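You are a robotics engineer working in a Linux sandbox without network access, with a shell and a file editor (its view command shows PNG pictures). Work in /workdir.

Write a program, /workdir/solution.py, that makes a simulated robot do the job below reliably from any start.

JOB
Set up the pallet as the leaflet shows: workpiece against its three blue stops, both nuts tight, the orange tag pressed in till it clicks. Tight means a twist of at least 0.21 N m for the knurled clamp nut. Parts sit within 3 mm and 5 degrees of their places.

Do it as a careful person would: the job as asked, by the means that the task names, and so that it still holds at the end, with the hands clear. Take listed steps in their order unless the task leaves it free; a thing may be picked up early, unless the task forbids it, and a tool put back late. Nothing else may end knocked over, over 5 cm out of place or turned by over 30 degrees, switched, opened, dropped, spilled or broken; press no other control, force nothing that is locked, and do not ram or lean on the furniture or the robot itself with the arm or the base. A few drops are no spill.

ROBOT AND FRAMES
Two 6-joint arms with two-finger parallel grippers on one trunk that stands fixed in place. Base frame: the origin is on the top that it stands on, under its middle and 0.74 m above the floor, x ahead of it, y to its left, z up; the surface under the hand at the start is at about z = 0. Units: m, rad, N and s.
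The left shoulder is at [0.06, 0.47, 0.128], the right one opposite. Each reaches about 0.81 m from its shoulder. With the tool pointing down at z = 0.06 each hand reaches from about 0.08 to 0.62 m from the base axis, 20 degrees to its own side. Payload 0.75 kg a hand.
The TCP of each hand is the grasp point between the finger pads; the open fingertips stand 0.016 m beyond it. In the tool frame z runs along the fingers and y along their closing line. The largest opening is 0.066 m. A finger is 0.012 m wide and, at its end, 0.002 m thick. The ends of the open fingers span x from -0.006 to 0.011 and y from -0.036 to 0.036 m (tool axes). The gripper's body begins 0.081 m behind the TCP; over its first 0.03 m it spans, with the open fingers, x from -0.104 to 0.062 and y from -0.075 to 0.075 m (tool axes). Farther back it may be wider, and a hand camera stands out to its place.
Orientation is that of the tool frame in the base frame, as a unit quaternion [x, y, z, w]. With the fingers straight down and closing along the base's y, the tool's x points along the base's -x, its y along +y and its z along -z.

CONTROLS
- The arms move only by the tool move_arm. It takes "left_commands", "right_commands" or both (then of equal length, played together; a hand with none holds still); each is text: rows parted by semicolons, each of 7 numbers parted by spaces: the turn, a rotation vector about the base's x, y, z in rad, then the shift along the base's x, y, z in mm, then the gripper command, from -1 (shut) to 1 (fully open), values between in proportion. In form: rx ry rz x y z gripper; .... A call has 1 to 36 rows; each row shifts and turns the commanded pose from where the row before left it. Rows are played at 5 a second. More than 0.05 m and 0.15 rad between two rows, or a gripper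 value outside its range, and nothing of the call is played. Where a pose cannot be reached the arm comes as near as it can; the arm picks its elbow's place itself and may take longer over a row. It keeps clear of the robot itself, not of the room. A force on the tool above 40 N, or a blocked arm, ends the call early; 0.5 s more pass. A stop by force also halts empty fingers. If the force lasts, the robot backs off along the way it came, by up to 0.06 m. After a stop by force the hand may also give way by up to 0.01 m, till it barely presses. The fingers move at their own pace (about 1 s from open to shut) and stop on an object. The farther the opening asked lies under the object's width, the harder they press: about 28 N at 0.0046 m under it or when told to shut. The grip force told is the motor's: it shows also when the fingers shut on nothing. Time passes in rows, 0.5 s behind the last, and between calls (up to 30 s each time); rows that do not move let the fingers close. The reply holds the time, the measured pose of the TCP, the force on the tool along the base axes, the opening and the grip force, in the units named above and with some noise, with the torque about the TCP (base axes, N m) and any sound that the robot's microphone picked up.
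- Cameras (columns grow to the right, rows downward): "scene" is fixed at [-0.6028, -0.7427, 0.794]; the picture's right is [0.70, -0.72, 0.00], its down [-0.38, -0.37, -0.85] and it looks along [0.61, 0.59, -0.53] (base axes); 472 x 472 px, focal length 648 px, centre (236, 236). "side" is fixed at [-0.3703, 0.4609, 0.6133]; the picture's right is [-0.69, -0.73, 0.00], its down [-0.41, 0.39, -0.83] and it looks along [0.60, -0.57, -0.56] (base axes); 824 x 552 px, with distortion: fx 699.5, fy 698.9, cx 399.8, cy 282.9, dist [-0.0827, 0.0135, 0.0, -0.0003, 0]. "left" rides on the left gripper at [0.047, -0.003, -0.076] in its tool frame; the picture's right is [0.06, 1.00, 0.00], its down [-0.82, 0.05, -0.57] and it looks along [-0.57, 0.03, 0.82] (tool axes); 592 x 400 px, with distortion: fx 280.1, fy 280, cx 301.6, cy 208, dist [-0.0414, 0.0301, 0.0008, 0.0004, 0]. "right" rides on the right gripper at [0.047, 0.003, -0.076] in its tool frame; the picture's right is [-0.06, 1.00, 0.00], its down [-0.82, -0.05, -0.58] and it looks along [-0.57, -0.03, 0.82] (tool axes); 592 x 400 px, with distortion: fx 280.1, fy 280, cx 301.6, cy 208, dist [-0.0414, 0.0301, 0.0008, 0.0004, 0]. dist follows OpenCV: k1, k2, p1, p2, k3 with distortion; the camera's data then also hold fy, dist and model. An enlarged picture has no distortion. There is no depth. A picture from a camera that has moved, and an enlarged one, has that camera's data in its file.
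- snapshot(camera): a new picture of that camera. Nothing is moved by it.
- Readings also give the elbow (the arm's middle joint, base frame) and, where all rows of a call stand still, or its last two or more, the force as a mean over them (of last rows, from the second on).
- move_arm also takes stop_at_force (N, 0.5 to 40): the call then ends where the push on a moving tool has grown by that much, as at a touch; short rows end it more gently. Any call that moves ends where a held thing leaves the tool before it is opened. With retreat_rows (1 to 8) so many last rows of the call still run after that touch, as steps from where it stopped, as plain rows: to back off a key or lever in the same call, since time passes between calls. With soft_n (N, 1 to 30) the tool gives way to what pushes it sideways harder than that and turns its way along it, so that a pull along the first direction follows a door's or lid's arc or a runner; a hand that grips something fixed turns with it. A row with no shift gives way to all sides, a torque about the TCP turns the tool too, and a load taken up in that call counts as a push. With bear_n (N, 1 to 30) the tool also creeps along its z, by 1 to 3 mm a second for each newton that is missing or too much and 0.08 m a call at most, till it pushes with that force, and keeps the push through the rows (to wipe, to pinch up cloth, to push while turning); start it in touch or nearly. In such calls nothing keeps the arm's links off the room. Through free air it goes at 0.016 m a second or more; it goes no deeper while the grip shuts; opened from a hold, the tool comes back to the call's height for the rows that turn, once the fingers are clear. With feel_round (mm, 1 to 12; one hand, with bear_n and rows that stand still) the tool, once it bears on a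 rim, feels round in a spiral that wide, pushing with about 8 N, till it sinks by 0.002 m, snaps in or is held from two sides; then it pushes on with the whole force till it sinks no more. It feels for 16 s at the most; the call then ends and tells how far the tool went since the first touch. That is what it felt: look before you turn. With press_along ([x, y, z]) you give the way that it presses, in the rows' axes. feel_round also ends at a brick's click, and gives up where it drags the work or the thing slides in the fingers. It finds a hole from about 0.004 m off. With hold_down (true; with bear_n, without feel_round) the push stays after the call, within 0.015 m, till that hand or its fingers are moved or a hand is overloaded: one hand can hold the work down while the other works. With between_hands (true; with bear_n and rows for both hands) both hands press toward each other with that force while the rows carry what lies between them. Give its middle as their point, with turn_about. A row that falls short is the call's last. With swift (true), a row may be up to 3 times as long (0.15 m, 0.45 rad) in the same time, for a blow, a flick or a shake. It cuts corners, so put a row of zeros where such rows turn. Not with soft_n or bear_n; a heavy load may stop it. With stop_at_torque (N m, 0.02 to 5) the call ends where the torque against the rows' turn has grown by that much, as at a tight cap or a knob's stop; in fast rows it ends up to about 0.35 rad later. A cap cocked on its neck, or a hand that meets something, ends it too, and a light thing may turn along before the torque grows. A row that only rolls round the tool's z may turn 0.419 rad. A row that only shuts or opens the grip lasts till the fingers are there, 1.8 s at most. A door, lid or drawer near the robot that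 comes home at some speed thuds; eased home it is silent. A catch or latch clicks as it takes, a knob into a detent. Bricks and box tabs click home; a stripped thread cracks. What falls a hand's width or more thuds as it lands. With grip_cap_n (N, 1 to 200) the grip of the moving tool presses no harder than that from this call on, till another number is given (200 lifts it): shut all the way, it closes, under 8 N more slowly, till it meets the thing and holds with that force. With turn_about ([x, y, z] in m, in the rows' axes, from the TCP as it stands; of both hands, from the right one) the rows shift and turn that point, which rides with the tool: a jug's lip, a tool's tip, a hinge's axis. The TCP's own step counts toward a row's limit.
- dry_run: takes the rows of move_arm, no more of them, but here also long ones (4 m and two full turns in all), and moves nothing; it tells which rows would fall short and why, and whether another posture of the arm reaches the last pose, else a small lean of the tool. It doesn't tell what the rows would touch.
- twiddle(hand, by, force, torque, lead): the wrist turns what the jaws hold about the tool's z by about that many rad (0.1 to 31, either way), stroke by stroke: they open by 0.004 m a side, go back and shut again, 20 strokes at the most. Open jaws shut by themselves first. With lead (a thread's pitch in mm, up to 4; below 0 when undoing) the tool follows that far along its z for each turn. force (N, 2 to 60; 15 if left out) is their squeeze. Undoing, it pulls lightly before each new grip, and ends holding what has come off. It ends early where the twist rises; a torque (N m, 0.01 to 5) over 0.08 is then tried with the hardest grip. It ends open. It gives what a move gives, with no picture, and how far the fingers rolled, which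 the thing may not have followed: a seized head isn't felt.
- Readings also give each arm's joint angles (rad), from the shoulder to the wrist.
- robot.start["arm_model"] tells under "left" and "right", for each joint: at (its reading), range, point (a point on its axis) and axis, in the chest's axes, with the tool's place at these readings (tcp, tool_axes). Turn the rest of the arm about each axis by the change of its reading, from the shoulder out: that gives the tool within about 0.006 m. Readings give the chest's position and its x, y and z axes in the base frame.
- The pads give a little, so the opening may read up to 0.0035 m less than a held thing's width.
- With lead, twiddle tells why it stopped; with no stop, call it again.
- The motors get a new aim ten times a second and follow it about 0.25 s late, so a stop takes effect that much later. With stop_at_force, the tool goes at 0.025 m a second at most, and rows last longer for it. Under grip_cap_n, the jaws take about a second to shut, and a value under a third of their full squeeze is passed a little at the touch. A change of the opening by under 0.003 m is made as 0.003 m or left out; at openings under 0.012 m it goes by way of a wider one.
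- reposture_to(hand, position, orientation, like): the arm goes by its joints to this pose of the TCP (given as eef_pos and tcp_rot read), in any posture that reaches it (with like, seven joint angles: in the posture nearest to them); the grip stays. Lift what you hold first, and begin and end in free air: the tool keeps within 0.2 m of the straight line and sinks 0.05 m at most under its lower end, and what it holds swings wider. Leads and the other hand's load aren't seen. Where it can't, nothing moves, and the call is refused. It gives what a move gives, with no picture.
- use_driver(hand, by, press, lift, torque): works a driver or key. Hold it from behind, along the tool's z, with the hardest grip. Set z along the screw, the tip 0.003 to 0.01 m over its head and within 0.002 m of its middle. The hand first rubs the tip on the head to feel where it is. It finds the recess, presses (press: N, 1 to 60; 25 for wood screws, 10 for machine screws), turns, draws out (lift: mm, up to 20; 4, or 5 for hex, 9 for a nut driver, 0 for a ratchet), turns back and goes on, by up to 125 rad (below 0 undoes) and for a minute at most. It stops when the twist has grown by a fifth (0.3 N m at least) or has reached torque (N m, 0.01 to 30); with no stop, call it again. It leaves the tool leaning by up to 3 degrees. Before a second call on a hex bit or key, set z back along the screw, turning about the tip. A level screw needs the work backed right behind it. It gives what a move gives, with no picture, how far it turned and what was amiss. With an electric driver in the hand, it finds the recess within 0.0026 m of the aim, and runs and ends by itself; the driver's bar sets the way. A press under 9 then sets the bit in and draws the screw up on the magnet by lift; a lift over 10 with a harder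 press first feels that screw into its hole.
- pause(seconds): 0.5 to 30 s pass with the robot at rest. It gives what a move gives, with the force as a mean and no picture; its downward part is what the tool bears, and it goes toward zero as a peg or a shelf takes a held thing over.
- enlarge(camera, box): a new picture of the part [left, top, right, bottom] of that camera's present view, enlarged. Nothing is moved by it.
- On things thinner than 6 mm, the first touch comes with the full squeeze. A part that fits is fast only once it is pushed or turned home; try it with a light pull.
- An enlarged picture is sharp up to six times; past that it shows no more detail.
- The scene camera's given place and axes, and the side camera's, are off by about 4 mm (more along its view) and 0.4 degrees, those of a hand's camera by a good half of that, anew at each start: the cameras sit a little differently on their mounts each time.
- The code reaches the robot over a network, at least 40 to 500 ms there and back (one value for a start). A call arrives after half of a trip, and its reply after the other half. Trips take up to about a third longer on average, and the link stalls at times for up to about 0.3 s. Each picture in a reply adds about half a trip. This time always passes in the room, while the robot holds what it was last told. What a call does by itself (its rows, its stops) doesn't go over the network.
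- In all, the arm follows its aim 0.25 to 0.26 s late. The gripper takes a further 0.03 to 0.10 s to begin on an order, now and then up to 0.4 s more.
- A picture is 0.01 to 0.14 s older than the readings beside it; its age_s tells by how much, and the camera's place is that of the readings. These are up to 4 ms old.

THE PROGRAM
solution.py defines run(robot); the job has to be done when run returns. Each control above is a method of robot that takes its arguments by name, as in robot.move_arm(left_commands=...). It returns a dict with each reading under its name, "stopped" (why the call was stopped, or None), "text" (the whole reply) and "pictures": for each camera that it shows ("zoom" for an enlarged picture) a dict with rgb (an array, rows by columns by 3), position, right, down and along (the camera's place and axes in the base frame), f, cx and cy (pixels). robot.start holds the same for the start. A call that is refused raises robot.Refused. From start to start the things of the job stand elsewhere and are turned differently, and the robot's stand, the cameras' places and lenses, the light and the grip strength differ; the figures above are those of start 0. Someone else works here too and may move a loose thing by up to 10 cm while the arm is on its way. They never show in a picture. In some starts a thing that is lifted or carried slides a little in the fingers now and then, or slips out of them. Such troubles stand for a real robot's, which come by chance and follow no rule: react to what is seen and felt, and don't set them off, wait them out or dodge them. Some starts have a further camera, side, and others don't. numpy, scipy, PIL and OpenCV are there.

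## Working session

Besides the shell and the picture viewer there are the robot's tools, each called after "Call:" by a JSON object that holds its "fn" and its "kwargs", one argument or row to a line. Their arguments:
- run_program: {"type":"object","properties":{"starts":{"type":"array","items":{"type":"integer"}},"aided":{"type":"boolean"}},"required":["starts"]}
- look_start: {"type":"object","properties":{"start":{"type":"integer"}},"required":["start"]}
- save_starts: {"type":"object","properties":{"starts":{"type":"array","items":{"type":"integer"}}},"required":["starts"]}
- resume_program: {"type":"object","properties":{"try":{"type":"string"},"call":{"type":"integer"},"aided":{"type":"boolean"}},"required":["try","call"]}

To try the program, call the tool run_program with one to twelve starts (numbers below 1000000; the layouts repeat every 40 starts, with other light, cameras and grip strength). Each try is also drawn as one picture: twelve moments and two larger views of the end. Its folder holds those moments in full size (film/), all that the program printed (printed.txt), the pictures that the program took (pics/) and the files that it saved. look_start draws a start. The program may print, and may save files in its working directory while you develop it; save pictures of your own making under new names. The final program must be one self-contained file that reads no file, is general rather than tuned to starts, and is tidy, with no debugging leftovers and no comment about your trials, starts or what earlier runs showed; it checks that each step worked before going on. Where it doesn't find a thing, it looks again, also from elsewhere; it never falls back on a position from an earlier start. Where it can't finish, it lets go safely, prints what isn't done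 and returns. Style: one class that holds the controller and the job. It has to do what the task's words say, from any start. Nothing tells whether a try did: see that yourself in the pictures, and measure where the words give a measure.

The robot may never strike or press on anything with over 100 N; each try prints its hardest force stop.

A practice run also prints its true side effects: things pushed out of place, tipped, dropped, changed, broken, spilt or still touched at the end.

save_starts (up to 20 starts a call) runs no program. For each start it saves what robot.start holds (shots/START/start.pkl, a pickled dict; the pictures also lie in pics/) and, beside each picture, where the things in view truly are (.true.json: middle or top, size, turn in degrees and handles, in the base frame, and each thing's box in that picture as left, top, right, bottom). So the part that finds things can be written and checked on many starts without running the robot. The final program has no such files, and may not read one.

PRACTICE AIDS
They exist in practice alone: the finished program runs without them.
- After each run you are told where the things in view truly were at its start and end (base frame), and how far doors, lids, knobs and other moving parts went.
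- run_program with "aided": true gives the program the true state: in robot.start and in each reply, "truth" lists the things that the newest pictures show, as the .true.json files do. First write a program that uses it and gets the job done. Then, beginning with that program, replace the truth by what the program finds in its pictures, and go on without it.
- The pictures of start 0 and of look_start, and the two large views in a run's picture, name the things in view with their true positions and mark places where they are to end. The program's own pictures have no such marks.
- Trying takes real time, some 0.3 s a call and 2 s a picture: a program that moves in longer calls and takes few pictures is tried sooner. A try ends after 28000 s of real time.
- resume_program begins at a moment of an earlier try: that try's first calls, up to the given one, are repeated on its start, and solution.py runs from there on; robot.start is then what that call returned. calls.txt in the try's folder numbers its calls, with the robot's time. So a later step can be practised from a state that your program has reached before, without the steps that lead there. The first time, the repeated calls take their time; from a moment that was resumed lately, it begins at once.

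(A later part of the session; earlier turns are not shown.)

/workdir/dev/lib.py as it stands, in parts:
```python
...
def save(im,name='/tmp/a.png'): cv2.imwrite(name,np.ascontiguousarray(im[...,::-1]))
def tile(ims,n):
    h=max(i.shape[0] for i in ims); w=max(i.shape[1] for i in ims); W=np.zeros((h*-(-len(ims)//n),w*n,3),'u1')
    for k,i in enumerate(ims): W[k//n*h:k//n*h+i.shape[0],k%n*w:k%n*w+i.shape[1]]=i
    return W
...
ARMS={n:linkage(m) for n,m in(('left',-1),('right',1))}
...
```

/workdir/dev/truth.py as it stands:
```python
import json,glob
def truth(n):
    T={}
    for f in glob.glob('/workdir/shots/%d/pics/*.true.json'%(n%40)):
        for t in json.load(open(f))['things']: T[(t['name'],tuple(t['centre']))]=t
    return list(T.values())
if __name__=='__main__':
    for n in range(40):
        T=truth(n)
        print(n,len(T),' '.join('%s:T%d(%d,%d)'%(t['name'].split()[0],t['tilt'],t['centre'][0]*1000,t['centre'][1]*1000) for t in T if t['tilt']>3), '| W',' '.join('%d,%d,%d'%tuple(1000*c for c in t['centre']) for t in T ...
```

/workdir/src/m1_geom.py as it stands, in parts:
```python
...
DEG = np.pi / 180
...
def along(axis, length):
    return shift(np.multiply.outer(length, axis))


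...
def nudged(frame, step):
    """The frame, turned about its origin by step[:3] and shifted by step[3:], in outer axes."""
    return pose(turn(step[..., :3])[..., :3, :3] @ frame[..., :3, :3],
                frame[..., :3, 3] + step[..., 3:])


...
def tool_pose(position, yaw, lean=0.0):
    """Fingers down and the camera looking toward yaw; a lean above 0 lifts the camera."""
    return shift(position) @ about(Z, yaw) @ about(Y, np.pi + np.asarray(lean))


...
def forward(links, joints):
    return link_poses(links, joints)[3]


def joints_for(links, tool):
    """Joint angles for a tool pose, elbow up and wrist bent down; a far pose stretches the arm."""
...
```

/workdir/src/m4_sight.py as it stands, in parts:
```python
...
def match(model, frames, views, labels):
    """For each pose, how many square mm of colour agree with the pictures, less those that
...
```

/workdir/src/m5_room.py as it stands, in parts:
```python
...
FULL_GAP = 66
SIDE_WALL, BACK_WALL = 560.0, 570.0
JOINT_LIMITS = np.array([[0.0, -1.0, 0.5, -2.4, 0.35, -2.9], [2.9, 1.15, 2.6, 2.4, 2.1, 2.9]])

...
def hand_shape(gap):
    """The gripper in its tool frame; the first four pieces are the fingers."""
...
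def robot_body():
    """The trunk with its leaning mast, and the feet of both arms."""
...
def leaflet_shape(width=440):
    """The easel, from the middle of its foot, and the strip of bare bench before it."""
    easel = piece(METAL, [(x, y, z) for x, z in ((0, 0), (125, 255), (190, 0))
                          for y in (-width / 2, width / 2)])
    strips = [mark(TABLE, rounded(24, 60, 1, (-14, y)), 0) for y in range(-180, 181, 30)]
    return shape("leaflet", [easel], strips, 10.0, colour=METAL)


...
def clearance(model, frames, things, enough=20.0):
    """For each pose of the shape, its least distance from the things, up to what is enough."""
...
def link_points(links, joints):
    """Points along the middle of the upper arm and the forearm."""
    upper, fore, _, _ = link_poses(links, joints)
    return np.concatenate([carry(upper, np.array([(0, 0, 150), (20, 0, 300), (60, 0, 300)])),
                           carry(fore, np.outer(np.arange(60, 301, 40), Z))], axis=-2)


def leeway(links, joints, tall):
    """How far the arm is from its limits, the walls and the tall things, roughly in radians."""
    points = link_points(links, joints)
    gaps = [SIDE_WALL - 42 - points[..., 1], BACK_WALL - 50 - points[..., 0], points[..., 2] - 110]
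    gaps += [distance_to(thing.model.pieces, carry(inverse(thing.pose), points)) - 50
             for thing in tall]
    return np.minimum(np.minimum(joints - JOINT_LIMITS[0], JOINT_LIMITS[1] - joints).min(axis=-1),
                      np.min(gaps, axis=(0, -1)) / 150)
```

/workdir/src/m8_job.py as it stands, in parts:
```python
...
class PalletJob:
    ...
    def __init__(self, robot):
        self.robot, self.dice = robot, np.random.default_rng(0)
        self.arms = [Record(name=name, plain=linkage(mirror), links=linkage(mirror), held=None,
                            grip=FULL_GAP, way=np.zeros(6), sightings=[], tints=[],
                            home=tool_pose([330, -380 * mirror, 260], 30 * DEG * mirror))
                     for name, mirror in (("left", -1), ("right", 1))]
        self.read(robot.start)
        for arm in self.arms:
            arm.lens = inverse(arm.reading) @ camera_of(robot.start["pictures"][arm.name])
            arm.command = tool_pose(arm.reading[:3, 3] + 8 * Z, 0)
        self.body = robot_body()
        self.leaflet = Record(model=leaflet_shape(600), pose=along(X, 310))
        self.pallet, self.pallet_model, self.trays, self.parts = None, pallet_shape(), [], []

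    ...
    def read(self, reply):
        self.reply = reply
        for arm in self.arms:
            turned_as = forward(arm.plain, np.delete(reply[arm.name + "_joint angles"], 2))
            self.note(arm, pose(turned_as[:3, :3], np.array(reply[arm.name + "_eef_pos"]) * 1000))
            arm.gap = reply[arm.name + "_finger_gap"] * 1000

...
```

Call:
{"fn": "run_program", "kwargs": {
  "starts": [2,3,5,8,18,23,29,39]
}}

```text
start 2: the program ran to its end; ended at 93 s after 51 calls; force stops 0; side effects: none; picture: runs/014_start2/film.png
truly, at the start (base frame, m): grid pallet middle [0.145, -0.04, 0.047], turned -90.0 degrees; rest pad middle [0.122, 0.253, 0.013], turned -2.0 degrees; rest pad middle [0.106, 0.175, 0.022], turned -90.0 degrees; rest pad middle [0.106, 0.129, 0.022], turned -90.0 degrees; stop pin middle [0.198, 0.221, 0.031], turned -90.0 degrees; stop pin middle [0.245, 0.072, 0.008], turned -180.0 degrees; stop pin middle [0.198, 0.129, 0.031], turned -90.0 degrees; heel post middle [0.31, 0.226, 0.009], turned -91.0 degrees; heel post middle [0.244, 0.175, 0.038], turned -90.0 degrees; datum ball middle [0.152, 0.221, 0.031], turned -90.0 degrees; datum ball middle [0.152, 0.175, 0.031], turned -90.0 degrees; aluminium workpiece middle [0.266, -0.267, 0.025], turned -97.0 degrees; strap clamp middle [0.17, -0.235, 0.019], turned -97.0 degrees; thick washer middle [0.106, -0.195, 0.023], turned -97.0 degrees; strap clamp middle [0.196, -0.323, 0.019], turned -1.0 degrees; thick washer middle [0.093, -0.299, 0.023], turned -97.0 degrees
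truly, at the end (base frame, m): grid pallet middle [0.145, -0.04, 0.047], turned -90.0 degrees; rest pad middle [0.122, 0.253, 0.013], turned -2.0 degrees; rest pad middle [0.106, 0.175, 0.022], turned -90.0 degrees; rest pad middle [0.106, 0.129, 0.022], turned -90.0 degrees; stop pin middle [0.198, 0.221, 0.031], turned -90.0 degrees; stop pin middle [0.245, 0.072, 0.008], turned -180.0 degrees; stop pin middle [0.198, 0.129, 0.031], turned -90.0 degrees; heel post middle [0.31, 0.226, 0.009], turned -91.0 degrees; heel post middle [0.244, 0.175, 0.038], turned -90.0 degrees; datum ball middle [0.152, 0.221, 0.031], turned -90.0 degrees; datum ball middle [0.152, 0.175, 0.031], turned -90.0 degrees; aluminium workpiece middle [0.266, -0.267, 0.025], turned -97.0 degrees; strap clamp middle [0.17, -0.235, 0.019], turned -97.0 degrees; thick washer middle [0.106, -0.195, 0.023], turned -97.0 degrees; strap clamp middle [0.196, -0.323, 0.019], turned -1.0 degrees; thick washer middle [0.093, -0.299, 0.023], turned -97.0 degrees
[6, 9] 24 [139.8 -39.7  24. ] 93.1

start 3: the program ran to its end; ended at 93 s after 51 calls; force stops 0; side effects: none; picture: runs/014_start3/film.png
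truly, at the start (base frame, m): grid pallet middle [0.145, -0.04, 0.047], turned -90.0 degrees; rest pad middle [0.106, 0.221, 0.022], turned -90.0 degrees; rest pad middle [0.106, 0.175, 0.022], turned -90.0 degrees; rest pad middle [0.106, 0.129, 0.022], turned -90.0 degrees; stop pin middle [0.168, 0.255, 0.022], turned 176.0 degrees; stop pin middle [0.23, 0.098, 0.022], turned 161.0 degrees; stop pin middle [0.186, 0.089, 0.018], turned 50.0 degrees; heel post middle [0.28, 0.134, 0.03], turned 109.0 degrees; heel post middle [0.244, 0.175, 0.038], turned -90.0 degrees; datum ball middle [0.152, 0.221, 0.031], turned -90.0 degrees; datum ball middle [0.073, 0.145, 0.022], turned -98.0 degrees; aluminium workpiece middle [0.257, -0.279, 0.025], turned -97.0 degrees; strap clamp middle [0.161, -0.247, 0.019], turned -97.0 degrees; thick washer middle [0.096, -0.207, 0.023], turned -97.0 degrees; strap clamp middle [0.156, -0.287, 0.019], turned -97.0 degrees; thick washer middle [0.084, -0.31, 0.023], turned -97.0 degrees
truly, at the end (base frame, m): grid pallet middle [0.145, -0.04, 0.047], turned -90.0 degrees; rest pad middle [0.106, 0.221, 0.022], turned -90.0 degrees; rest pad middle [0.106, 0.175, 0.022], turned -90.0 degrees; rest pad middle [0.106, 0.129, 0.022], turned -90.0 degrees; stop pin middle [0.168, 0.255, 0.022], turned 176.0 degrees; stop pin middle [0.23, 0.098, 0.022], turned 161.0 degrees; stop pin middle [0.186, 0.089, 0.018], turned 50.0 degrees; heel post middle [0.28, 0.134, 0.03], turned 109.0 degrees; heel post middle [0.244, 0.175, 0.038], turned -90.0 degrees; datum ball middle [0.152, 0.221, 0.031], turned -90.0 degrees; datum ball middle [0.073, 0.145, 0.022], turned -98.0 degrees; aluminium workpiece middle [0.257, -0.279, 0.025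], turned -97.0 degrees; strap clamp middle [0.161, -0.247, 0.019], turned -97.0 degrees; thick washer middle [0.096, -0.207, 0.023], turned -97.0 degrees; strap clamp middle [0.156, -0.287, 0.019], turned -97.0 degrees; thick washer middle [0.084, -0.31, 0.023], turned -97.0 degrees
[6, 7] 24 [144.6 -36.4  24. ] 92.8

start 5: the program ran to its end; ended at 94 s after 51 calls; force stops 0; side effects: none; picture: runs/014_start5/film.png
truly, at the start (base frame, m): grid pallet middle [0.145, -0.04, 0.047], turned -90.0 degrees; rest pad middle [0.089, 0.255, 0.013], turned 17.0 degrees; rest pad middle [0.052, 0.145, 0.01], turned 86.0 degrees; rest pad middle [0.106, 0.129, 0.022], turned -90.0 degrees; stop pin middle [0.278, 0.185, 0.022], turned 138.0 degrees; stop pin middle [0.198, 0.175, 0.031], turned -90.0 degrees; stop pin middle [0.072, 0.106, 0.022], turned -99.0 degrees; heel post middle [0.308, 0.227, 0.009], turned 84.0 degrees; heel post middle [0.244, 0.175, 0.038], turned -90.0 degrees; datum ball middle [0.113, 0.097, 0.022], turned -2.0 degrees; datum ball middle [0.211, 0.091, 0.008], turned -121.0 degrees; aluminium workpiece middle [0.19, -0.265, 0.025], turned -92.0 degrees; strap clamp middle [0.091, -0.242, 0.019], turned -92.0 degrees; thick washer middle [0.023, -0.208, 0.023], turned -92.0 degrees; strap clamp middle [0.09, -0.282, 0.019], turned -92.0 degrees; thick washer middle [0.02, -0.312, 0.023], turned -92.0 degrees
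truly, at the end (base frame, m): grid pallet middle [0.145, -0.04, 0.047], turned -90.0 degrees; rest pad middle [0.089, 0.255, 0.013], turned 17.0 degrees; rest pad middle [0.052, 0.145, 0.01], turned 86.0 degrees; rest pad middle [0.106, 0.129, 0.022], turned -90.0 degrees; stop pin middle [0.278, 0.185, 0.022], turned 138.0 degrees; stop pin middle [0.198, 0.175, 0.031], turned -90.0 degrees; stop pin middle [0.072, 0.106, 0.022], turned -99.0 degrees; heel post middle [0.308, 0.227, 0.009], turned 84.0 degrees; heel post middle [0.244, 0.175, 0.038], turned -90.0 degrees; datum ball middle [0.113, 0.097, 0.022], turned -2.0 degrees; datum ball middle [0.211, 0.091, 0.008], turned -121.0 degrees; aluminium workpiece middle [0.19, -0.265, 0.025], turned -92.0 degrees; strap clamp middle [0.091, -0.242, 0.019], turned -92.0 degrees; thick washer middle [0.023, -0.208, 0.023], turned -92.0 degrees; strap clamp middle [0.09, -0.282, 0.019], turned -92.0 degrees; thick washer middle [0.02, -0.312, 0.023], turned -92.0 degrees
[6, 8] 24 [142.9 -39.1  24. ] 94.1

start 8: the program ran to its end; ended at 95 s after 51 calls; force stops 0; side effects: none; picture: runs/014_start8/film.png
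truly, at the start (base frame, m): grid pallet middle [0.145, -0.04, 0.047], turned -90.0 degrees; rest pad middle [0.077, 0.293, 0.013], turned 105.0 degrees; rest pad middle [0.106, 0.175, 0.022], turned -90.0 degrees; rest pad middle [0.108, 0.084, 0.01], turned -4.0 degrees; stop pin middle [0.28, 0.221, 0.022], turned -112.0 degrees; stop pin middle [0.198, 0.175, 0.031], turned -90.0 degrees; stop pin middle [0.072, 0.14, 0.022], turned -24.0 degrees; heel post middle [0.244, 0.221, 0.038], turned -90.0 degrees; heel post middle [0.244, 0.175, 0.038], turned -90.0 degrees; datum ball middle [0.152, 0.221, 0.031], turned -90.0 degrees; datum ball middle [0.152, 0.175, 0.031], turned -90.0 degrees; aluminium workpiece middle [0.271, -0.27, 0.025], turned -96.0 degrees; strap clamp middle [0.175, -0.239, 0.019], turned -96.0 degrees; thick washer middle [0.109, -0.2, 0.023], turned -96.0 degrees; strap clamp middle [0.17, -0.279, 0.019], turned -96.0 degrees; thick washer middle [0.098, -0.303, 0.023], turned -96.0 degrees
truly, at the end (base frame, m): grid pallet middle [0.145, -0.04, 0.047], turned -90.0 degrees; rest pad middle [0.077, 0.293, 0.013], turned 105.0 degrees; rest pad middle [0.106, 0.175, 0.022], turned -90.0 degrees; rest pad middle [0.108, 0.084, 0.01], turned -4.0 degrees; stop pin middle [0.28, 0.221, 0.022], turned -112.0 degrees; stop pin middle [0.198, 0.175, 0.031], turned -90.0 degrees; stop pin middle [0.072, 0.14, 0.022], turned -24.0 degrees; heel post middle [0.244, 0.221, 0.038], turned -90.0 degrees; heel post middle [0.244, 0.175, 0.038], turned -90.0 degrees; datum ball middle [0.152, 0.221, 0.031], turned -90.0 degrees; datum ball middle [0.152, 0.175, 0.031], turned -90.0 degrees; aluminium workpiece middle [0.271, -0.27, 0.025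], turned -96.0 degrees; strap clamp middle [0.175, -0.239, 0.019], turned -96.0 degrees; thick washer middle [0.109, -0.2, 0.023], turned -96.0 degrees; strap clamp middle [0.17, -0.279, 0.019], turned -96.0 degrees; thick washer middle [0.098, -0.303, 0.023], turned -96.0 degrees
[9, 8] 24 [143.2 -42.1  24. ] 94.7

start 18: the program ran to its end; ended at 100 s after 51 calls; force stops 0; side effects: none; picture: runs/014_start18/film.png
truly, at the start (base frame, m): grid pallet middle [0.145, -0.04, 0.047], turned -90.0 degrees; rest pad middle [0.106, 0.221, 0.022], turned -90.0 degrees; rest pad middle [0.106, 0.175, 0.022], turned -90.0 degrees; rest pad middle [0.01, 0.118, 0.009], turned 128.0 degrees; stop pin middle [0.235, 0.275, 0.008], turned 179.0 degrees; stop pin middle [0.249, 0.083, 0.008], turned 33.0 degrees; stop pin middle [0.198, 0.129, 0.031], turned -90.0 degrees; heel post middle [0.244, 0.221, 0.038], turned -90.0 degrees; heel post middle [0.244, 0.175, 0.038], turned -90.0 degrees; datum ball middle [0.28, 0.146, 0.022], turned -74.0 degrees; datum ball middle [0.152, 0.175, 0.031], turned -90.0 degrees; aluminium workpiece middle [0.266, -0.286, 0.025], turned 88.0 degrees; strap clamp middle [0.177, -0.238, 0.019], turned -94.0 degrees; thick washer middle [0.11, -0.202, 0.023], turned -94.0 degrees; strap clamp middle [0.174, -0.278, 0.019], turned -94.0 degrees; thick washer middle [0.103, -0.306, 0.023], turned -94.0 degrees
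truly, at the end (base frame, m): grid pallet middle [0.145, -0.04, 0.047], turned -90.0 degrees; rest pad middle [0.106, 0.221, 0.022], turned -90.0 degrees; rest pad middle [0.106, 0.175, 0.022], turned -90.0 degrees; rest pad middle [0.01, 0.118, 0.009], turned 128.0 degrees; stop pin middle [0.235, 0.275, 0.008], turned 179.0 degrees; stop pin middle [0.249, 0.083, 0.008], turned 33.0 degrees; stop pin middle [0.198, 0.129, 0.031], turned -90.0 degrees; heel post middle [0.244, 0.221, 0.038], turned -90.0 degrees; heel post middle [0.244, 0.175, 0.038], turned -90.0 degrees; datum ball middle [0.28, 0.146, 0.022], turned -74.0 degrees; datum ball middle [0.152, 0.175, 0.031], turned -90.0 degrees; aluminium workpiece middle [0.266, -0.286, 0.025], turned 88.0 degrees; strap clamp middle [0.177, -0.238, 0.019], turned -94.0 degrees; thick washer middle [0.11, -0.202, 0.023], turned -94.0 degrees; strap clamp middle [0.174, -0.278, 0.019], turned -94.0 degrees; thick washer middle [0.103, -0.306, 0.023], turned -94.0 degrees
[6, 9] 24 [147.5 -41.7  24. ] 100.4

start 23: the program ran to its end; ended at 104 s after 51 calls; force stops 0; side effects: none; picture: runs/014_start23/film.png
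truly, at the start (base frame, m): grid pallet middle [0.19, -0.025, 0.047], turned 2.0 degrees; rest pad middle [0.192, 0.255, 0.013], turned 134.0 degrees; rest pad middle [0.106, 0.175, 0.022], turned -90.0 degrees; rest pad middle [0.253, 0.068, 0.013], turned -111.0 degrees; stop pin middle [0.071, 0.216, 0.022], turned 160.0 degrees; stop pin middle [0.198, 0.175, 0.031], turned -90.0 degrees; stop pin middle [0.198, 0.129, 0.031], turned -90.0 degrees; heel post middle [0.244, 0.221, 0.038], turned -90.0 degrees; heel post middle [0.212, 0.097, 0.03], turned 93.0 degrees; datum ball middle [0.136, 0.275, 0.008], turned -179.0 degrees; datum ball middle [0.152, 0.175, 0.031], turned -90.0 degrees; aluminium workpiece middle [0.216, -0.277, 0.025], turned -97.0 degrees; strap clamp middle [0.166, -0.207, 0.019], turned -4.0 degrees; thick washer middle [0.056, -0.205, 0.023], turned -97.0 degrees; strap clamp middle [0.115, -0.285, 0.019], turned -97.0 degrees; thick washer middle [0.043, -0.308, 0.023], turned -97.0 degrees
truly, at the end (base frame, m): grid pallet middle [0.19, -0.025, 0.047], turned 2.0 degrees; rest pad middle [0.192, 0.255, 0.013], turned 134.0 degrees; rest pad middle [0.106, 0.175, 0.022], turned -90.0 degrees; rest pad middle [0.253, 0.068, 0.013], turned -111.0 degrees; stop pin middle [0.071, 0.216, 0.022], turned 160.0 degrees; stop pin middle [0.198, 0.175, 0.031], turned -90.0 degrees; stop pin middle [0.198, 0.129, 0.031], turned -90.0 degrees; heel post middle [0.244, 0.221, 0.038], turned -90.0 degrees; heel post middle [0.212, 0.097, 0.03], turned 93.0 degrees; datum ball middle [0.136, 0.275, 0.008], turned -179.0 degrees; datum ball middle [0.152, 0.175, 0.031], turned -90.0 degrees; aluminium workpiece middle [0.216, -0.277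, 0.025], turned -97.0 degrees; strap clamp middle [0.166, -0.207, 0.019], turned -4.0 degrees; thick washer middle [0.056, -0.205, 0.023], turned -97.0 degrees; strap clamp middle [0.115, -0.285, 0.019], turned -97.0 degrees; thick washer middle [0.043, -0.308, 0.023], turned -97.0 degrees
[7, 8] 24 [185.2 -24.6  24. ] 103.4

start 29: the program ran to its end; ended at 103 s after 51 calls; force stops 0; side effects: none; picture: runs/014_start29/film.png
truly, at the start (base frame, m): grid pallet middle [0.145, -0.04, 0.047], turned -90.0 degrees; rest pad middle [0.128, 0.224, 0.022], turned -88.0 degrees; rest pad middle [0.032, 0.174, 0.01], turned 92.0 degrees; rest pad middle [0.132, 0.132, 0.022], turned -88.0 degrees; stop pin middle [0.22, 0.228, 0.031], turned -88.0 degrees; stop pin middle [0.222, 0.182, 0.031], turned -88.0 degrees; stop pin middle [0.267, 0.098, 0.022], turned -30.0 degrees; heel post middle [0.266, 0.23, 0.038], turned -88.0 degrees; heel post middle [0.268, 0.184, 0.038], turned -88.0 degrees; datum ball middle [0.174, 0.226, 0.031], turned -88.0 degrees; datum ball middle [0.176, 0.18, 0.031], turned -88.0 degrees; aluminium workpiece middle [0.274, -0.277, 0.025], turned 76.0 degrees; strap clamp middle [0.208, -0.241, 0.019], turned 3.0 degrees; thick washer middle [0.1, -0.226, 0.023], turned -97.0 degrees; strap clamp middle [0.089, -0.271, 0.019], turned 76.0 degrees; thick washer middle [0.088, -0.329, 0.023], turned -97.0 degrees
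truly, at the end (base frame, m): grid pallet middle [0.145, -0.04, 0.047], turned -90.0 degrees; rest pad middle [0.128, 0.224, 0.022], turned -88.0 degrees; rest pad middle [0.032, 0.174, 0.01], turned 92.0 degrees; rest pad middle [0.132, 0.132, 0.022], turned -88.0 degrees; stop pin middle [0.22, 0.228, 0.031], turned -88.0 degrees; stop pin middle [0.222, 0.182, 0.031], turned -88.0 degrees; stop pin middle [0.267, 0.098, 0.022], turned -30.0 degrees; heel post middle [0.266, 0.23, 0.038], turned -88.0 degrees; heel post middle [0.268, 0.184, 0.038], turned -88.0 degrees; datum ball middle [0.174, 0.226, 0.031], turned -88.0 degrees; datum ball middle [0.176, 0.18, 0.031], turned -88.0 degrees; aluminium workpiece middle [0.274, -0.277, 0.025], turned 76.0 degrees; strap clamp middle [0.208, -0.241, 0.019], turned 3.0 degrees; thick washer middle [0.1, -0.226, 0.023], turned -97.0 degrees; strap clamp middle [0.089, -0.271, 0.019], turned 76.0 degrees; thick washer middle [0.088, -0.329, 0.023], turned -97.0 degrees
[6, 8] 24 [141.7 -41.1  24. ] 102.7

start 39: the program crashed; ended at 24 s after 14 calls; force stops 0; side effects: none; picture: runs/014_start39/film.png
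truly, at the start (base frame, m): grid pallet middle [0.145, -0.04, 0.047], turned -90.0 degrees; rest pad middle [0.106, 0.221, 0.022], turned -90.0 degrees; rest pad middle [0.106, 0.175, 0.022], turned -90.0 degrees; rest pad middle [0.101, 0.091, 0.009], turned -118.0 degrees; stop pin middle [0.074, 0.235, 0.022], turned -178.0 degrees; stop pin middle [0.198, 0.175, 0.031], turned -90.0 degrees; stop pin middle [0.198, 0.129, 0.031], turned -90.0 degrees; heel post middle [0.185, 0.252, 0.03], turned 84.0 degrees; heel post middle [0.244, 0.175, 0.038], turned -90.0 degrees; datum ball middle [0.152, 0.221, 0.031], turned -90.0 degrees; datum ball middle [0.152, 0.175, 0.031], turned -90.0 degrees; aluminium workpiece middle [0.237, -0.3, 0.025], turned -106.0 degrees; strap clamp middle [0.147, -0.253, 0.019], turned -106.0 degrees; thick washer middle [0.09, -0.203, 0.023], turned -106.0 degrees; strap clamp middle [0.136, -0.291, 0.019], turned -106.0 degrees; thick washer middle [0.061, -0.303, 0.023], turned -106.0 degrees
truly, at the end (base frame, m): grid pallet middle [0.145, -0.04, 0.047], turned -90.0 degrees; rest pad middle [0.106, 0.221, 0.022], turned -90.0 degrees; rest pad middle [0.106, 0.175, 0.022], turned -90.0 degrees; rest pad middle [0.101, 0.091, 0.009], turned -118.0 degrees; stop pin middle [0.074, 0.235, 0.022], turned -178.0 degrees; stop pin middle [0.198, 0.175, 0.031], turned -90.0 degrees; stop pin middle [0.198, 0.129, 0.031], turned -90.0 degrees; heel post middle [0.185, 0.252, 0.03], turned 84.0 degrees; heel post middle [0.244, 0.175, 0.038], turned -90.0 degrees; datum ball middle [0.152, 0.221, 0.031], turned -90.0 degrees; datum ball middle [0.152, 0.175, 0.031], turned -90.0 degrees; aluminium workpiece middle [0.237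, -0.3, 0.025], turned -106.0 degrees; strap clamp middle [0.147, -0.253, 0.019], turned -106.0 degrees; thick washer middle [0.09, -0.203, 0.023], turned -106.0 degrees; strap clamp middle [0.136, -0.291, 0.019], turned -106.0 degrees; thick washer middle [0.061, -0.303, 0.023], turned -106.0 degrees
Traceback (most recent call last):
  File "solution.py", line 994, in run
    V=job.tour(arm,patch(MIDDLE),5)+job.tour(arm,patch(ZONES[arm.name]),7)
                                    ~~~~~~~~^^^^^^^^^^^^^^^^^^^^^^^^^^^^^^
  File "solution.py", line 944, in tour
    self.play(arm, path)
    ~~~~~~~~~^^^^^^^^^^^
  File "solution.py", line 842, in play
    self.send(arm, commands[:-1] + [commands[-1] @ about(Z, 0.025), commands[-1]])
    ~~~~~~~~~^^^^^^^^^^^^^^^^^^^^^^^^^^^^^^^^^^^^^^^^^^^^^^^^^^^^^^^^^^^^^^^^^^^^^
  File "solution.py", line 825, in send
    raise RuntimeError(f"the {arm.name} arm stopped: {self.reply['stopped']}")
RuntimeError: the left arm stopped: stopped in row 12 (left hand): the arm was blocked (upper arm on something outside); the commanded pose is now the measured one
```

```bash
cd /workdir && python3 - <<'E'
exec(open('/workdir/dev/lib.py').read())
L=pickle.load(open('runs/014_start39/log.pkl','rb'))
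for n,k,r in L['calls'][-5:]:
    if n=='move_arm':
        q=np.delete(r['left_joint angles'],2); print(q,r['left_elbow'],r['left_eef_pos'],link_points(ARMS['left'],q)[:3].round(),r['left_ft_force'],r['stopped'])
print(r['text'][:300])
for s in (2,3,5,8,18,23,29):
    L=pickle.load(open('runs/014_start%d/log.pkl'%s,'rb'))
    Q=np.array([np.delete(r['left_joint angles'],2) for n,k,r in L['calls'] if n=='move_arm']); y=link_points(ARMS['left'],Q)[...,1].max(1); print(s,y.max().round(),Q[y.argmax()],Q[:,1].min())
E
ls runs/014_start39/film
```

```text
[ 1.08  0.73  0.72  0.36  1.69 -1.51] [0.1752, 0.255, 0.3131] [0.2533, -0.0407, 0.1622] [[107. 382. 240.]
 [161. 281. 339.]
 [175. 255. 312.]] [-2.0, 4.2, -1.5] None
[ 0.92  0.36  1.25  0.11  1.75 -2.66] [0.158, 0.3421, 0.3879] [0.2971, 0.1241, 0.1827] [[ 92. 428. 268.]
 [136. 371. 402.]
 [159. 341. 387.]] [2.0, -2.0, 0.5] None
[ 0.39 -0.21  1.98  0.31  1.55 -2.12] [0.055, 0.4719, 0.434] [0.2733, 0.3171, 0.1877] [[ 30. 482. 275.]
 [ 19. 487. 425.]
 [ 55. 472. 434.]] [-1.0, 0.6, -1.1] stopped in row 12 (left hand): the arm was blocked (upper arm on something outside); the commanded pose is now the measured one
clock: 23.4
left_eef_pos: [0.2733, 0.3171, 0.1877]
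left_tcp_rot: [0.93, 0.323, -0.166, 0.06]
left_ft_force: [-1.0, 0.6, -1.1]
left_ft_torque: [-0.05, 0.02, 0.04]
left_finger_gap: 0.066
left_grip_force: 0.2
left_joint angles: [0.389, -0.215, 0.0, 1.983, 0.309, 1.55, -2.119]
left_elbow: [0.055, 0.4719
2 503.0 [ 1.66 -0.18  1.9  -0.19  1.54  2.2 ] -0.237
3 500.0 [ 1.38 -0.17  1.97  0.16  1.19 -0.84] -0.239
5 500.0 [ 1.66 -0.17  1.9  -0.2   1.55  2.22] -0.239
8 485.0 [ 0.34 -0.22  1.72  0.    1.67 -0.2 ] -0.22
18 500.0 [ 1.37 -0.17  1.96  0.16  1.2  -0.85] -0.23
23 501.0 [ 1.66 -0.17  1.91 -0.19  1.54  2.22] -0.237
29 501.0 [ 1.66 -0.17  1.9  -0.19  1.55  2.23] -0.234
00_0s.png
01_0s.png
02_5s.png
03_5s.png
04_11s.png
05_11s.png
06_17s.png
07_17s.png
08_23s.png
09_23s.png
10_24s.png
11_24s.png
```

View /workdir/runs/014_start39/film.png

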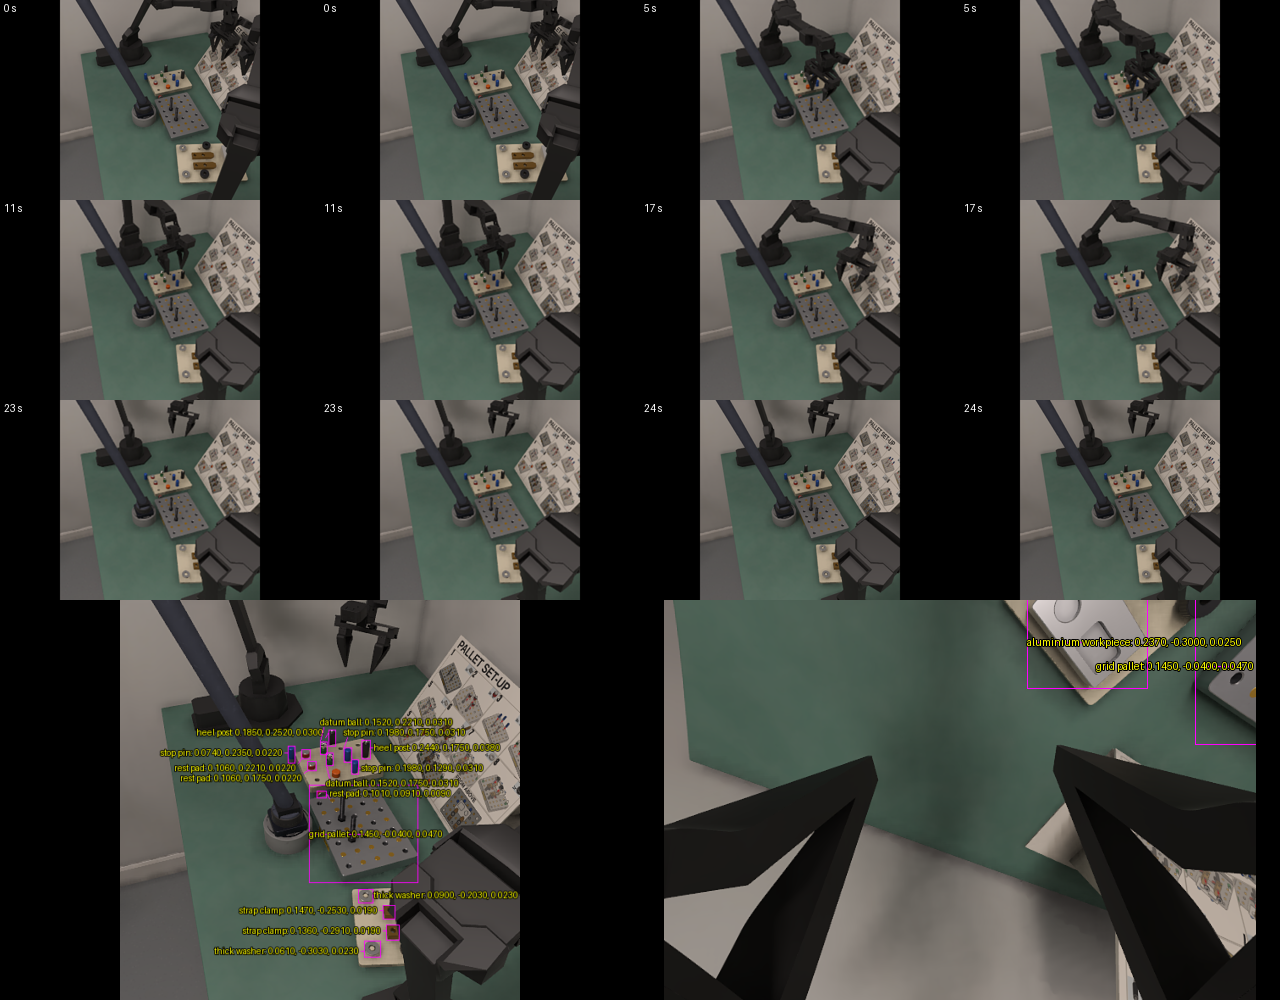

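```bash
cd /workdir && rm -f /tmp/a.png; python3 - <<'E'
exec(open('/workdir/dev/lib.py').read())
L=pickle.load(open('runs/014_start39/log.pkl','rb'))
M=[(k,r) for n,k,r in L['calls'] if n=='move_arm']
a=ARMS['left']; T=forward(a,np.delete(M[-2][1]['left_joint angles'],2)+[0,-.011,-.007,0,0,0])
for i,row in enumerate(M[-1][0]['left_commands'].split(';')):
    T=nudged(T,np.array(row.split(),float)[:6]); q=joints_for(a,T)
    if i>6: print(i+1,q,link_points(a,q)[:3,1].round())
print(M[-1][1]['text'][-700:])
print(open('runs/011_start39/printed.txt').read()[:600])
L=pickle.load(open('runs/011_start39/log.pkl','rb'))
for k,d in L:
    if k=='move' and d['h']=='left' and d['tag']=='big': print(d['q0'],d['q1'])
save(tile([cv2.resize(cv2.imread('shots/%d/pics/'%n+[f for f in __import__('os').listdir('shots/%d/pics'%n) if 'scene' in f and f.endswith('png')][0])[:220,:400,::-1],None,fx=2,fy=2) for n in (39,2)],2))
E
```

```text
8 [ 0.48 -0.11  1.84  0.28  1.58 -2.24] [478. 477. 458.]
9 [ 0.43 -0.17  1.91  0.3   1.56 -2.19] [481. 483. 467.]
10 [ 0.37 -0.23  1.99  0.32  1.54 -2.13] [483. 488. 474.]
11 [ 0.32 -0.29  2.07  0.34  1.52 -2.08] [484. 491. 479.]
12 [ 0.29 -0.32  2.1   0.35  1.51 -2.05] [484. 492. 481.]
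13 [ 0.28 -0.33  2.12  0.35  1.5  -2.07] [484. 492. 481.]
14 [ 0.28 -0.33  2.12  0.35  1.5  -2.04] [484. 492. 481.]
13, 0.2583]
right_tcp_rot: [-0.257, 0.966, -0.001, -0.001]
right_ft_force: [0.8, 0.0, 0.7]
right_ft_torque: [-0.01, 0.03, 0.0]
right_finger_gap: 0.066
right_grip_force: 0.0
right_joint angles: [0.321, -0.25, 0.0, 1.738, -0.002, 1.656, -0.201]
right_elbow: [0.0441, -0.4749, 0.433]
left joints allow a turn about the tool's z of: [0.873, -5.061]
the left upper arm leant on something, up to 47 N
chest position: [0.0001, -0.0001, 0.1281]
chest axes: [[1.0, 0.0001, 0.0], [-0.0001, 1.0, 0.0], [0.0, 0.0, 1.0]]
hardest press of base, trunk or arm so far: 47 N
stops so far: 1
stopped in row 12 (left hand): the arm was blocked (upper arm on something outside); the commanded pose is now the measured one
True
False
False
```

View /tmp/a.png

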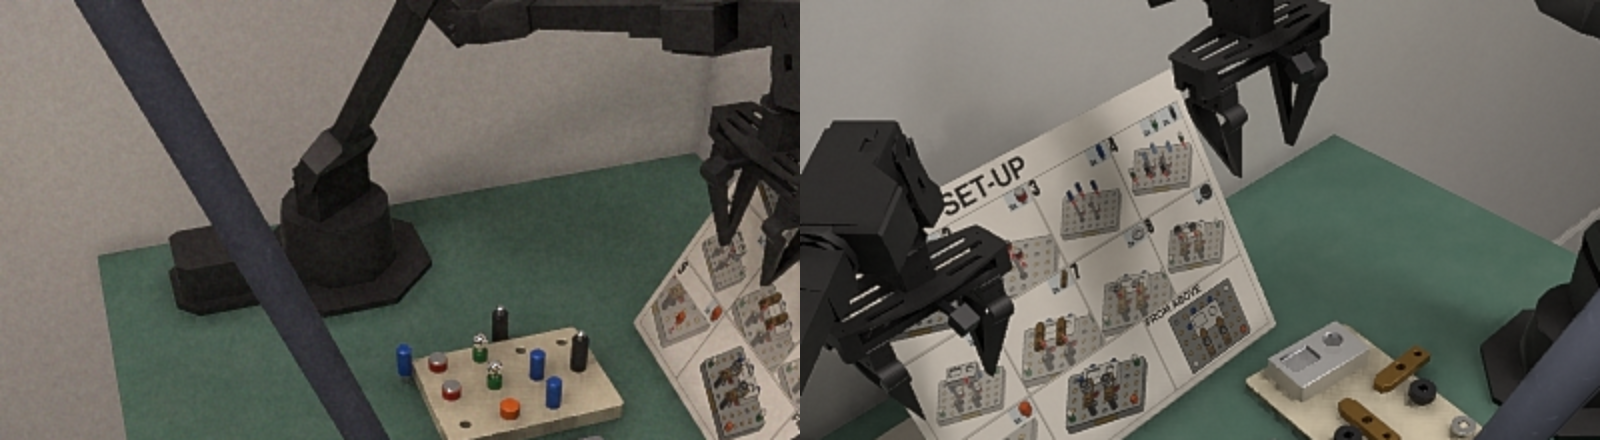

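```bash
cd /workdir && python3 - <<'E'
exec(open('/workdir/dev/lib.py').read())
import re
for s in (2,3,5,8,18,23,29):
    L=pickle.load(open('runs/014_start%d/log.pkl'%s,'rb'))
    M=[(k,r) for n,k,r in L['calls'] if n=='move_arm']
    print(s,max(r['left_elbow'][1] for k,r in M),set(l for k,r in M for l in r['text'].split('\n') if not re.match(r'(left|right)[_ ](eef|tcp|ft|fing|grip|joint|elbow)|clock|chest',l)))
E
python3 - <<'E'
s=open('/workdir/src/m5_room.py').read()
s=s.replace("SIDE_WALL, BACK_WALL = 560.0, 570.0","SIDE_WALL, BACK_WALL = 530.0, 540.0")
s=s.replace("""    gaps = [SIDE_WALL - 42 - points[..., 1], BACK_WALL - 50 - points[..., 0], points[..., 2] - 110]
""","""    gaps = [SIDE_WALL - LINK_RADII - points[..., 1], BACK_WALL - LINK_RADII - points[..., 0],
            points[..., 2] - 110]
""")
s=s.replace("JOINT_LIMITS =","LINK_RADII = np.array([35, 30, 68] + [40] * 7)\nJOINT_LIMITS =",1)
open('/workdir/src/m5_room.py','w').write(s)
s=open('/workdir/src/m8_job.py').read()
s=s.replace("tool_pose([330, -380 * mirror, 260], 30 * DEG * mirror)","tool_pose([325, -320 * mirror, 165], 30 * DEG * mirror)")
open('/workdir/src/m8_job.py','w').write(s)
exec(open('/workdir/dev/lib.py').read())
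a=ARMS['left']; tall=robot_body()+[Record(model=leaflet_shape(600),pose=along(X,310))]
for p in ([325,320,165],[330,330,160],[340,330,160]):
    T=tool_pose(p,-30*DEG); q=joints_for(a,T); print(q,link_points(a,q)[2],leeway(a,q,tall),clearance(hand_shape(66),T,tall,50.))
for p in ([122,253,13],[77,293,13],[136,275,8],[106,221,28],[185,252,30],[235,275,8]):
    print(p,[round(float(leeway(a,joints_for(a,tool_pose(np.array(p)+[0,0,dz],np.pi/2,l*DEG)),tall)),2) for dz in (0,50,100) for l in (0,-15,-30,15,30)])
E
```

```text
2 0.4761 {'the left upper arm leant on something, up to 25 N', 'the left upper arm leant on something, up to 23 N', 'the left upper arm leant on something, up to 22 N', 'the left upper arm leant on something, up to 24 N', 'the left upper arm leant on something, up to 21 N'}
3 0.476 {'the left upper arm leant on something, up to 24 N', 'the left upper arm leant on something, up to 25 N', 'the left upper arm leant on something, up to 23 N', 'the left upper arm leant on something, up to 16 N', 'the left upper arm leant on something, up to 26 N', 'the left upper arm leant on something, up to 22 N'}
5 0.476 {'the left upper arm leant on something, up to 15 N', 'the left upper arm leant on something, up to 18 N', 'the left upper arm leant on something, up to 19 N', 'the left upper arm leant on something, up to 17 N', 'the left upper arm leant on something, up to 16 N'}
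8 0.4721 {'the left upper arm leant on something, up to 34 N', 'the left upper arm leant on something, up to 36 N', 'hardest press of base, trunk or arm so far: 36 N', 'the left upper arm leant on something, up to 29 N', 'the left upper arm leant on something, up to 31 N', 'the left upper arm leant on something, up to 28 N', 'hardest press of base, trunk or arm so far: 33 N', 'the left upper arm leant on something, up to 25 N', 'hardest press of base, trunk or arm so far: 31 N', 'the left upper arm leant on something, up to 33 N'}
18 0.4749 {'the left upper arm leant on something, up to 34 N', 'the left upper arm leant on something, up to 31 N', 'the left upper arm leant on something, up to 17 N', 'the left upper arm leant on something, up to 32 N', 'the left upper arm leant on something, up to 38 N', 'the left upper arm leant on something, up to 16 N', 'the left upper arm leant on something, up to 33 N', 'hardest press of base, trunk or arm so far: 38 N'}
23 0.4759 {'the left upper arm leant on something, up to 15 N', 'the left upper arm leant on something, up to 18 N', 'the left upper arm leant on something, up to 19 N', 'the left upper arm leant on something, up to 17 N', 'the left upper arm leant on something, up to 16 N', 'the left upper arm leant on something, up to 6 N'}
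29 0.4752 {'the left upper arm leant on something, up to 26 N', 'the left upper arm leant on something, up to 25 N', 'the left upper arm leant on something, up to 23 N', 'the left upper arm leant on something, up to 27 N', 'the left upper arm leant on something, up to 24 N'}
[ 0.52 -0.16  1.96  0.    1.34 -0.01] [ 71.27 463.62 433.67] -0.010814071499720133 [3.1]
[ 0.48 -0.15  1.97  0.    1.32 -0.05] [ 72.24 463.65 433.63] -0.01100781281359256 [-2.68]
[ 0.46 -0.12  1.94  0.    1.32 -0.06] [ 80.19 459.9  433.11] 0.01397678956272595 [-5.5]
[122, 253, 13] [0.04, -0.06, -0.11, -0.17, -0.29, -0.19, -0.05, -0.09, -0.49, -0.69, -0.38, -0.03, -0.07, -0.69, -0.91]
[77, 293, 13] [-0.23, -0.18, -0.2, -0.58, -0.85, -0.55, -0.18, -0.19, -0.95, -1.29, -0.74, -0.34, -0.19, -1.12, -1.45]
[136, 275, 8] [0.02, -0.01, -0.07, -0.22, -0.3, -0.27, 0.02, -0.05, -0.55, -0.67, -0.46, -0.12, -0.02, -0.74, -0.87]
[106, 221, 28] [-0.06, -0.12, -0.14, -0.11, -0.28, -0.07, -0.11, -0.13, -0.39, -0.64, -0.23, -0.1, -0.12, -0.57, -0.84]
[185, 252, 30] [0.08, 0.12, 0.04, -0.08, -0.15, -0.09, 0.11, 0.07, -0.3, -0.39, -0.23, 0.04, 0.1, -0.45, -0.54]
[235, 275, 8] [0.16, 0.26, 0.14, 0.07, -0.04, 0.04, 0.17, 0.18, -0.1, -0.12, -0.1, 0.09, 0.22, -0.24, -0.25]
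```

```bash
cd /workdir && python3 - <<'E'
exec(open('/workdir/dev/lib.py').read())
r=pickle.load(open('shots/0/start.pkl','rb')); print([j['range'] for j in r['arm_model']['left']['joints']] if 'joints' in r['arm_model']['left'] else r['arm_model']['left'])
a=ARMS['left']; tall=robot_body()
P=sorted([(round(np.hypot(t['centre'][0]-.06,t['centre'][1]-.47)*1000),n,t['name'][:4],t['tilt'],[int(c*1000) for c in t['centre']]) for n in range(40) for t in truth(n) if t['centre'][1]>0.04 and 'pallet' not in t['name']])
print(P[:16])
for p in ([77,293,13],[106,221,28],[74,235,30]):
  for dz in (0,40,80):
    for l in (0,-10,-20,-30,-40):
        q=joints_for(a,tool_pose(np.array(p)+[0,0,dz],np.pi/2,l*DEG)); pts=link_points(a,q)
        print(p,dz,l,q[[1,2,4]],'elbow',pts[2,1].round(),'z',pts[:,2].min().round(),end=' | ' if l in(0,-20) else '\n')
E
```

```text
{'at': [0.9074, 0.30439, 0.0, 1.187, 0.0, 1.66051, 0.90286], 'range': [[-3.05433, 3.05433], [-1.81514, 1.22173], [0.0, 0.0], [0.03491, 3.10669], [-3.05433, 3.05433], [-1.8326, 2.19911], [-3.05433, 3.05433]], 'point': [[0.06, 0.47, -0.048], [0.06, 0.47, 0.0], [0.06, 0.47, 0.0], [0.1504, 0.3544, 0.2684], [0.2731, 0.1973, 0.2843], [0.3345, 0.1188, 0.2922], [0.3338, 0.1196, 0.1874]], 'axis': [[0.0, 0.0, -1.0], [0.7879, 0.6158, 0.0], [0.0, 0.0, 0.0], [0.7879, 0.6158, 0.0], [-0.6138, 0.7854, -0.0793], [0.7879, 0.6158, 0.0001], [0.0064, -0.0082, 0.9999]], 'slides': [False, False, False, False, False, False, False], 'tcp': [0.3333, 0.1204, 0.0924], 'tool_axes': [[-1.0, 0.0037, 0.0056], [0.0037, 1.0, 0.0082], [-0.0056, 0.0082, -1.0]]}
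[(178, 8, 'rest', 180, [77, 293, 13]), (209, 23, 'datu', 90, [136, 275, 8]), (215, 22, 'rest', 0, [71, 255, 13]), (216, 17, 'heel', 0, [72, 254, 30]), (217, 5, 'rest', 0, [89, 255, 13]), (217, 7, 'stop', 90, [146, 271, 8]), (220, 38, 'stop', 0, [99, 253, 22]), (222, 26, 'stop', 0, [114, 255, 22]), (225, 33, 'stop', 0, [71, 245, 22]), (226, 2, 'rest', 0, [122, 253, 13]), (227, 25, 'datu', 0, [129, 254, 22]), (228, 37, 'stop', 0, [73, 242, 22]), (229, 10, 'rest', 0, [71, 241, 13]), (230, 1, 'rest', 0, [140, 254, 13]), (230, 34, 'rest', 0, [90, 242, 22]), (231, 17, 'stop', 0, [139, 253, 22])]
[77, 293, 13] 0 0 [-0.28  2.68  0.75] elbow 496.0 z 213.0 | [77, 293, 13] 0 -10 [-0.15  2.57  0.9 ] elbow 457.0 z 210.0
[77, 293, 13] 0 -20 [-0.03  2.46  1.05] elbow 418.0 z 201.0 | [77, 293, 13] 0 -30 [0.1  2.36 1.2 ] elbow 380.0 z 186.0
[77, 293, 13] 0 -40 [0.23 2.27 1.34] elbow 343.0 z 166.0
[77, 293, 13] 40 0 [-0.42  2.6   0.95] elbow 536.0 z 253.0 | [77, 293, 13] 40 -10 [-0.28  2.51  1.09] elbow 495.0 z 250.0
[77, 293, 13] 40 -20 [-0.14  2.41  1.22] elbow 454.0 z 241.0 | [77, 293, 13] 40 -30 [-0.01  2.32  1.35] elbow 413.0 z 226.0
[77, 293, 13] 40 -40 [0.12 2.24 1.48] elbow 375.0 z 206.0
[77, 293, 13] 80 0 [-0.51  2.51  1.14] elbow 564.0 z 259.0 | [77, 293, 13] 80 -10 [-0.37  2.43  1.26] elbow 523.0 z 268.0
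[77, 293, 13] 80 -20 [-0.24  2.34  1.38] elbow 482.0 z 274.0 | [77, 293, 13] 80 -30 [-0.1   2.26  1.51] elbow 442.0 z 266.0
[77, 293, 13] 80 -40 [0.02 2.19 1.62] elbow 403.0 z 246.0
[106, 221, 28] 0 0 [-0.09  2.41  0.82] elbow 437.0 z 228.0 | [106, 221, 28] 0 -10 [0.02 2.29 1.  ] elbow 405.0 z 225.0
[106, 221, 28] 0 -20 [0.13 2.18 1.18] elbow 372.0 z 216.0 | [106, 221, 28] 0 -30 [0.25 2.07 1.35] elbow 339.0 z 201.0
[106, 221, 28] 0 -40 [0.36 1.97 1.51] elbow 308.0 z 181.0
[106, 221, 28] 40 0 [-0.19  2.34  0.98] elbow 466.0 z 268.0 | [106, 221, 28] 40 -10 [-0.07  2.23  1.15] elbow 432.0 z 265.0
[106, 221, 28] 40 -20 [0.04 2.13 1.32] elbow 397.0 z 256.0 | [106, 221, 28] 40 -30 [0.16 2.03 1.47] elbow 363.0 z 241.0
[106, 221, 28] 40 -40 [0.28 1.93 1.63] elbow 331.0 z 221.0
[106, 221, 28] 80 0 [-0.26  2.26  1.14] elbow 489.0 z 273.0 | [106, 221, 28] 80 -10 [-0.14  2.16  1.3 ] elbow 453.0 z 276.0
[106, 221, 28] 80 -20 [-0.02  2.06  1.45] elbow 418.0 z 278.0 | [106, 221, 28] 80 -30 [0.09 1.97 1.6 ] elbow 384.0 z 277.0
[106, 221, 28] 80 -40 [0.21 1.88 1.75] elbow 351.0 z 261.0
[74, 235, 30] 0 0 [-0.15  2.46  0.82] elbow 454.0 z 230.0 | [74, 235, 30] 0 -10 [-0.03  2.35  1.  ] elbow 420.0 z 227.0
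[74, 235, 30] 0 -20 [0.08 2.24 1.17] elbow 386.0 z 218.0 | [74, 235, 30] 0 -30 [0.2  2.13 1.33] elbow 352.0 z 203.0
[74, 235, 30] 0 -40 [0.32 2.03 1.49] elbow 319.0 z 183.0
[74, 235, 30] 40 0 [-0.25  2.4   0.99] elbow 486.0 z 270.0 | [74, 235, 30] 40 -10 [-0.13  2.29  1.16] elbow 449.0 z 267.0
[74, 235, 30] 40 -20 [-0.01  2.18  1.31] elbow 413.0 z 258.0 | [74, 235, 30] 40 -30 [0.11 2.09 1.47] elbow 377.0 z 243.0
[74, 235, 30] 40 -40 [0.23 2.   1.61] elbow 343.0 z 223.0
[74, 235, 30] 80 0 [-0.32  2.31  1.15] elbow 508.0 z 270.0 | [74, 235, 30] 80 -10 [-0.2   2.21  1.31] elbow 471.0 z 275.0
[74, 235, 30] 80 -20 [-0.08  2.11  1.46] elbow 434.0 z 278.0 | [74, 235, 30] 80 -30 [0.04 2.03 1.6 ] elbow 398.0 z 278.0
[74, 235, 30] 80 -40 [0.15 1.95 1.74] elbow 364.0 z 263.0
```

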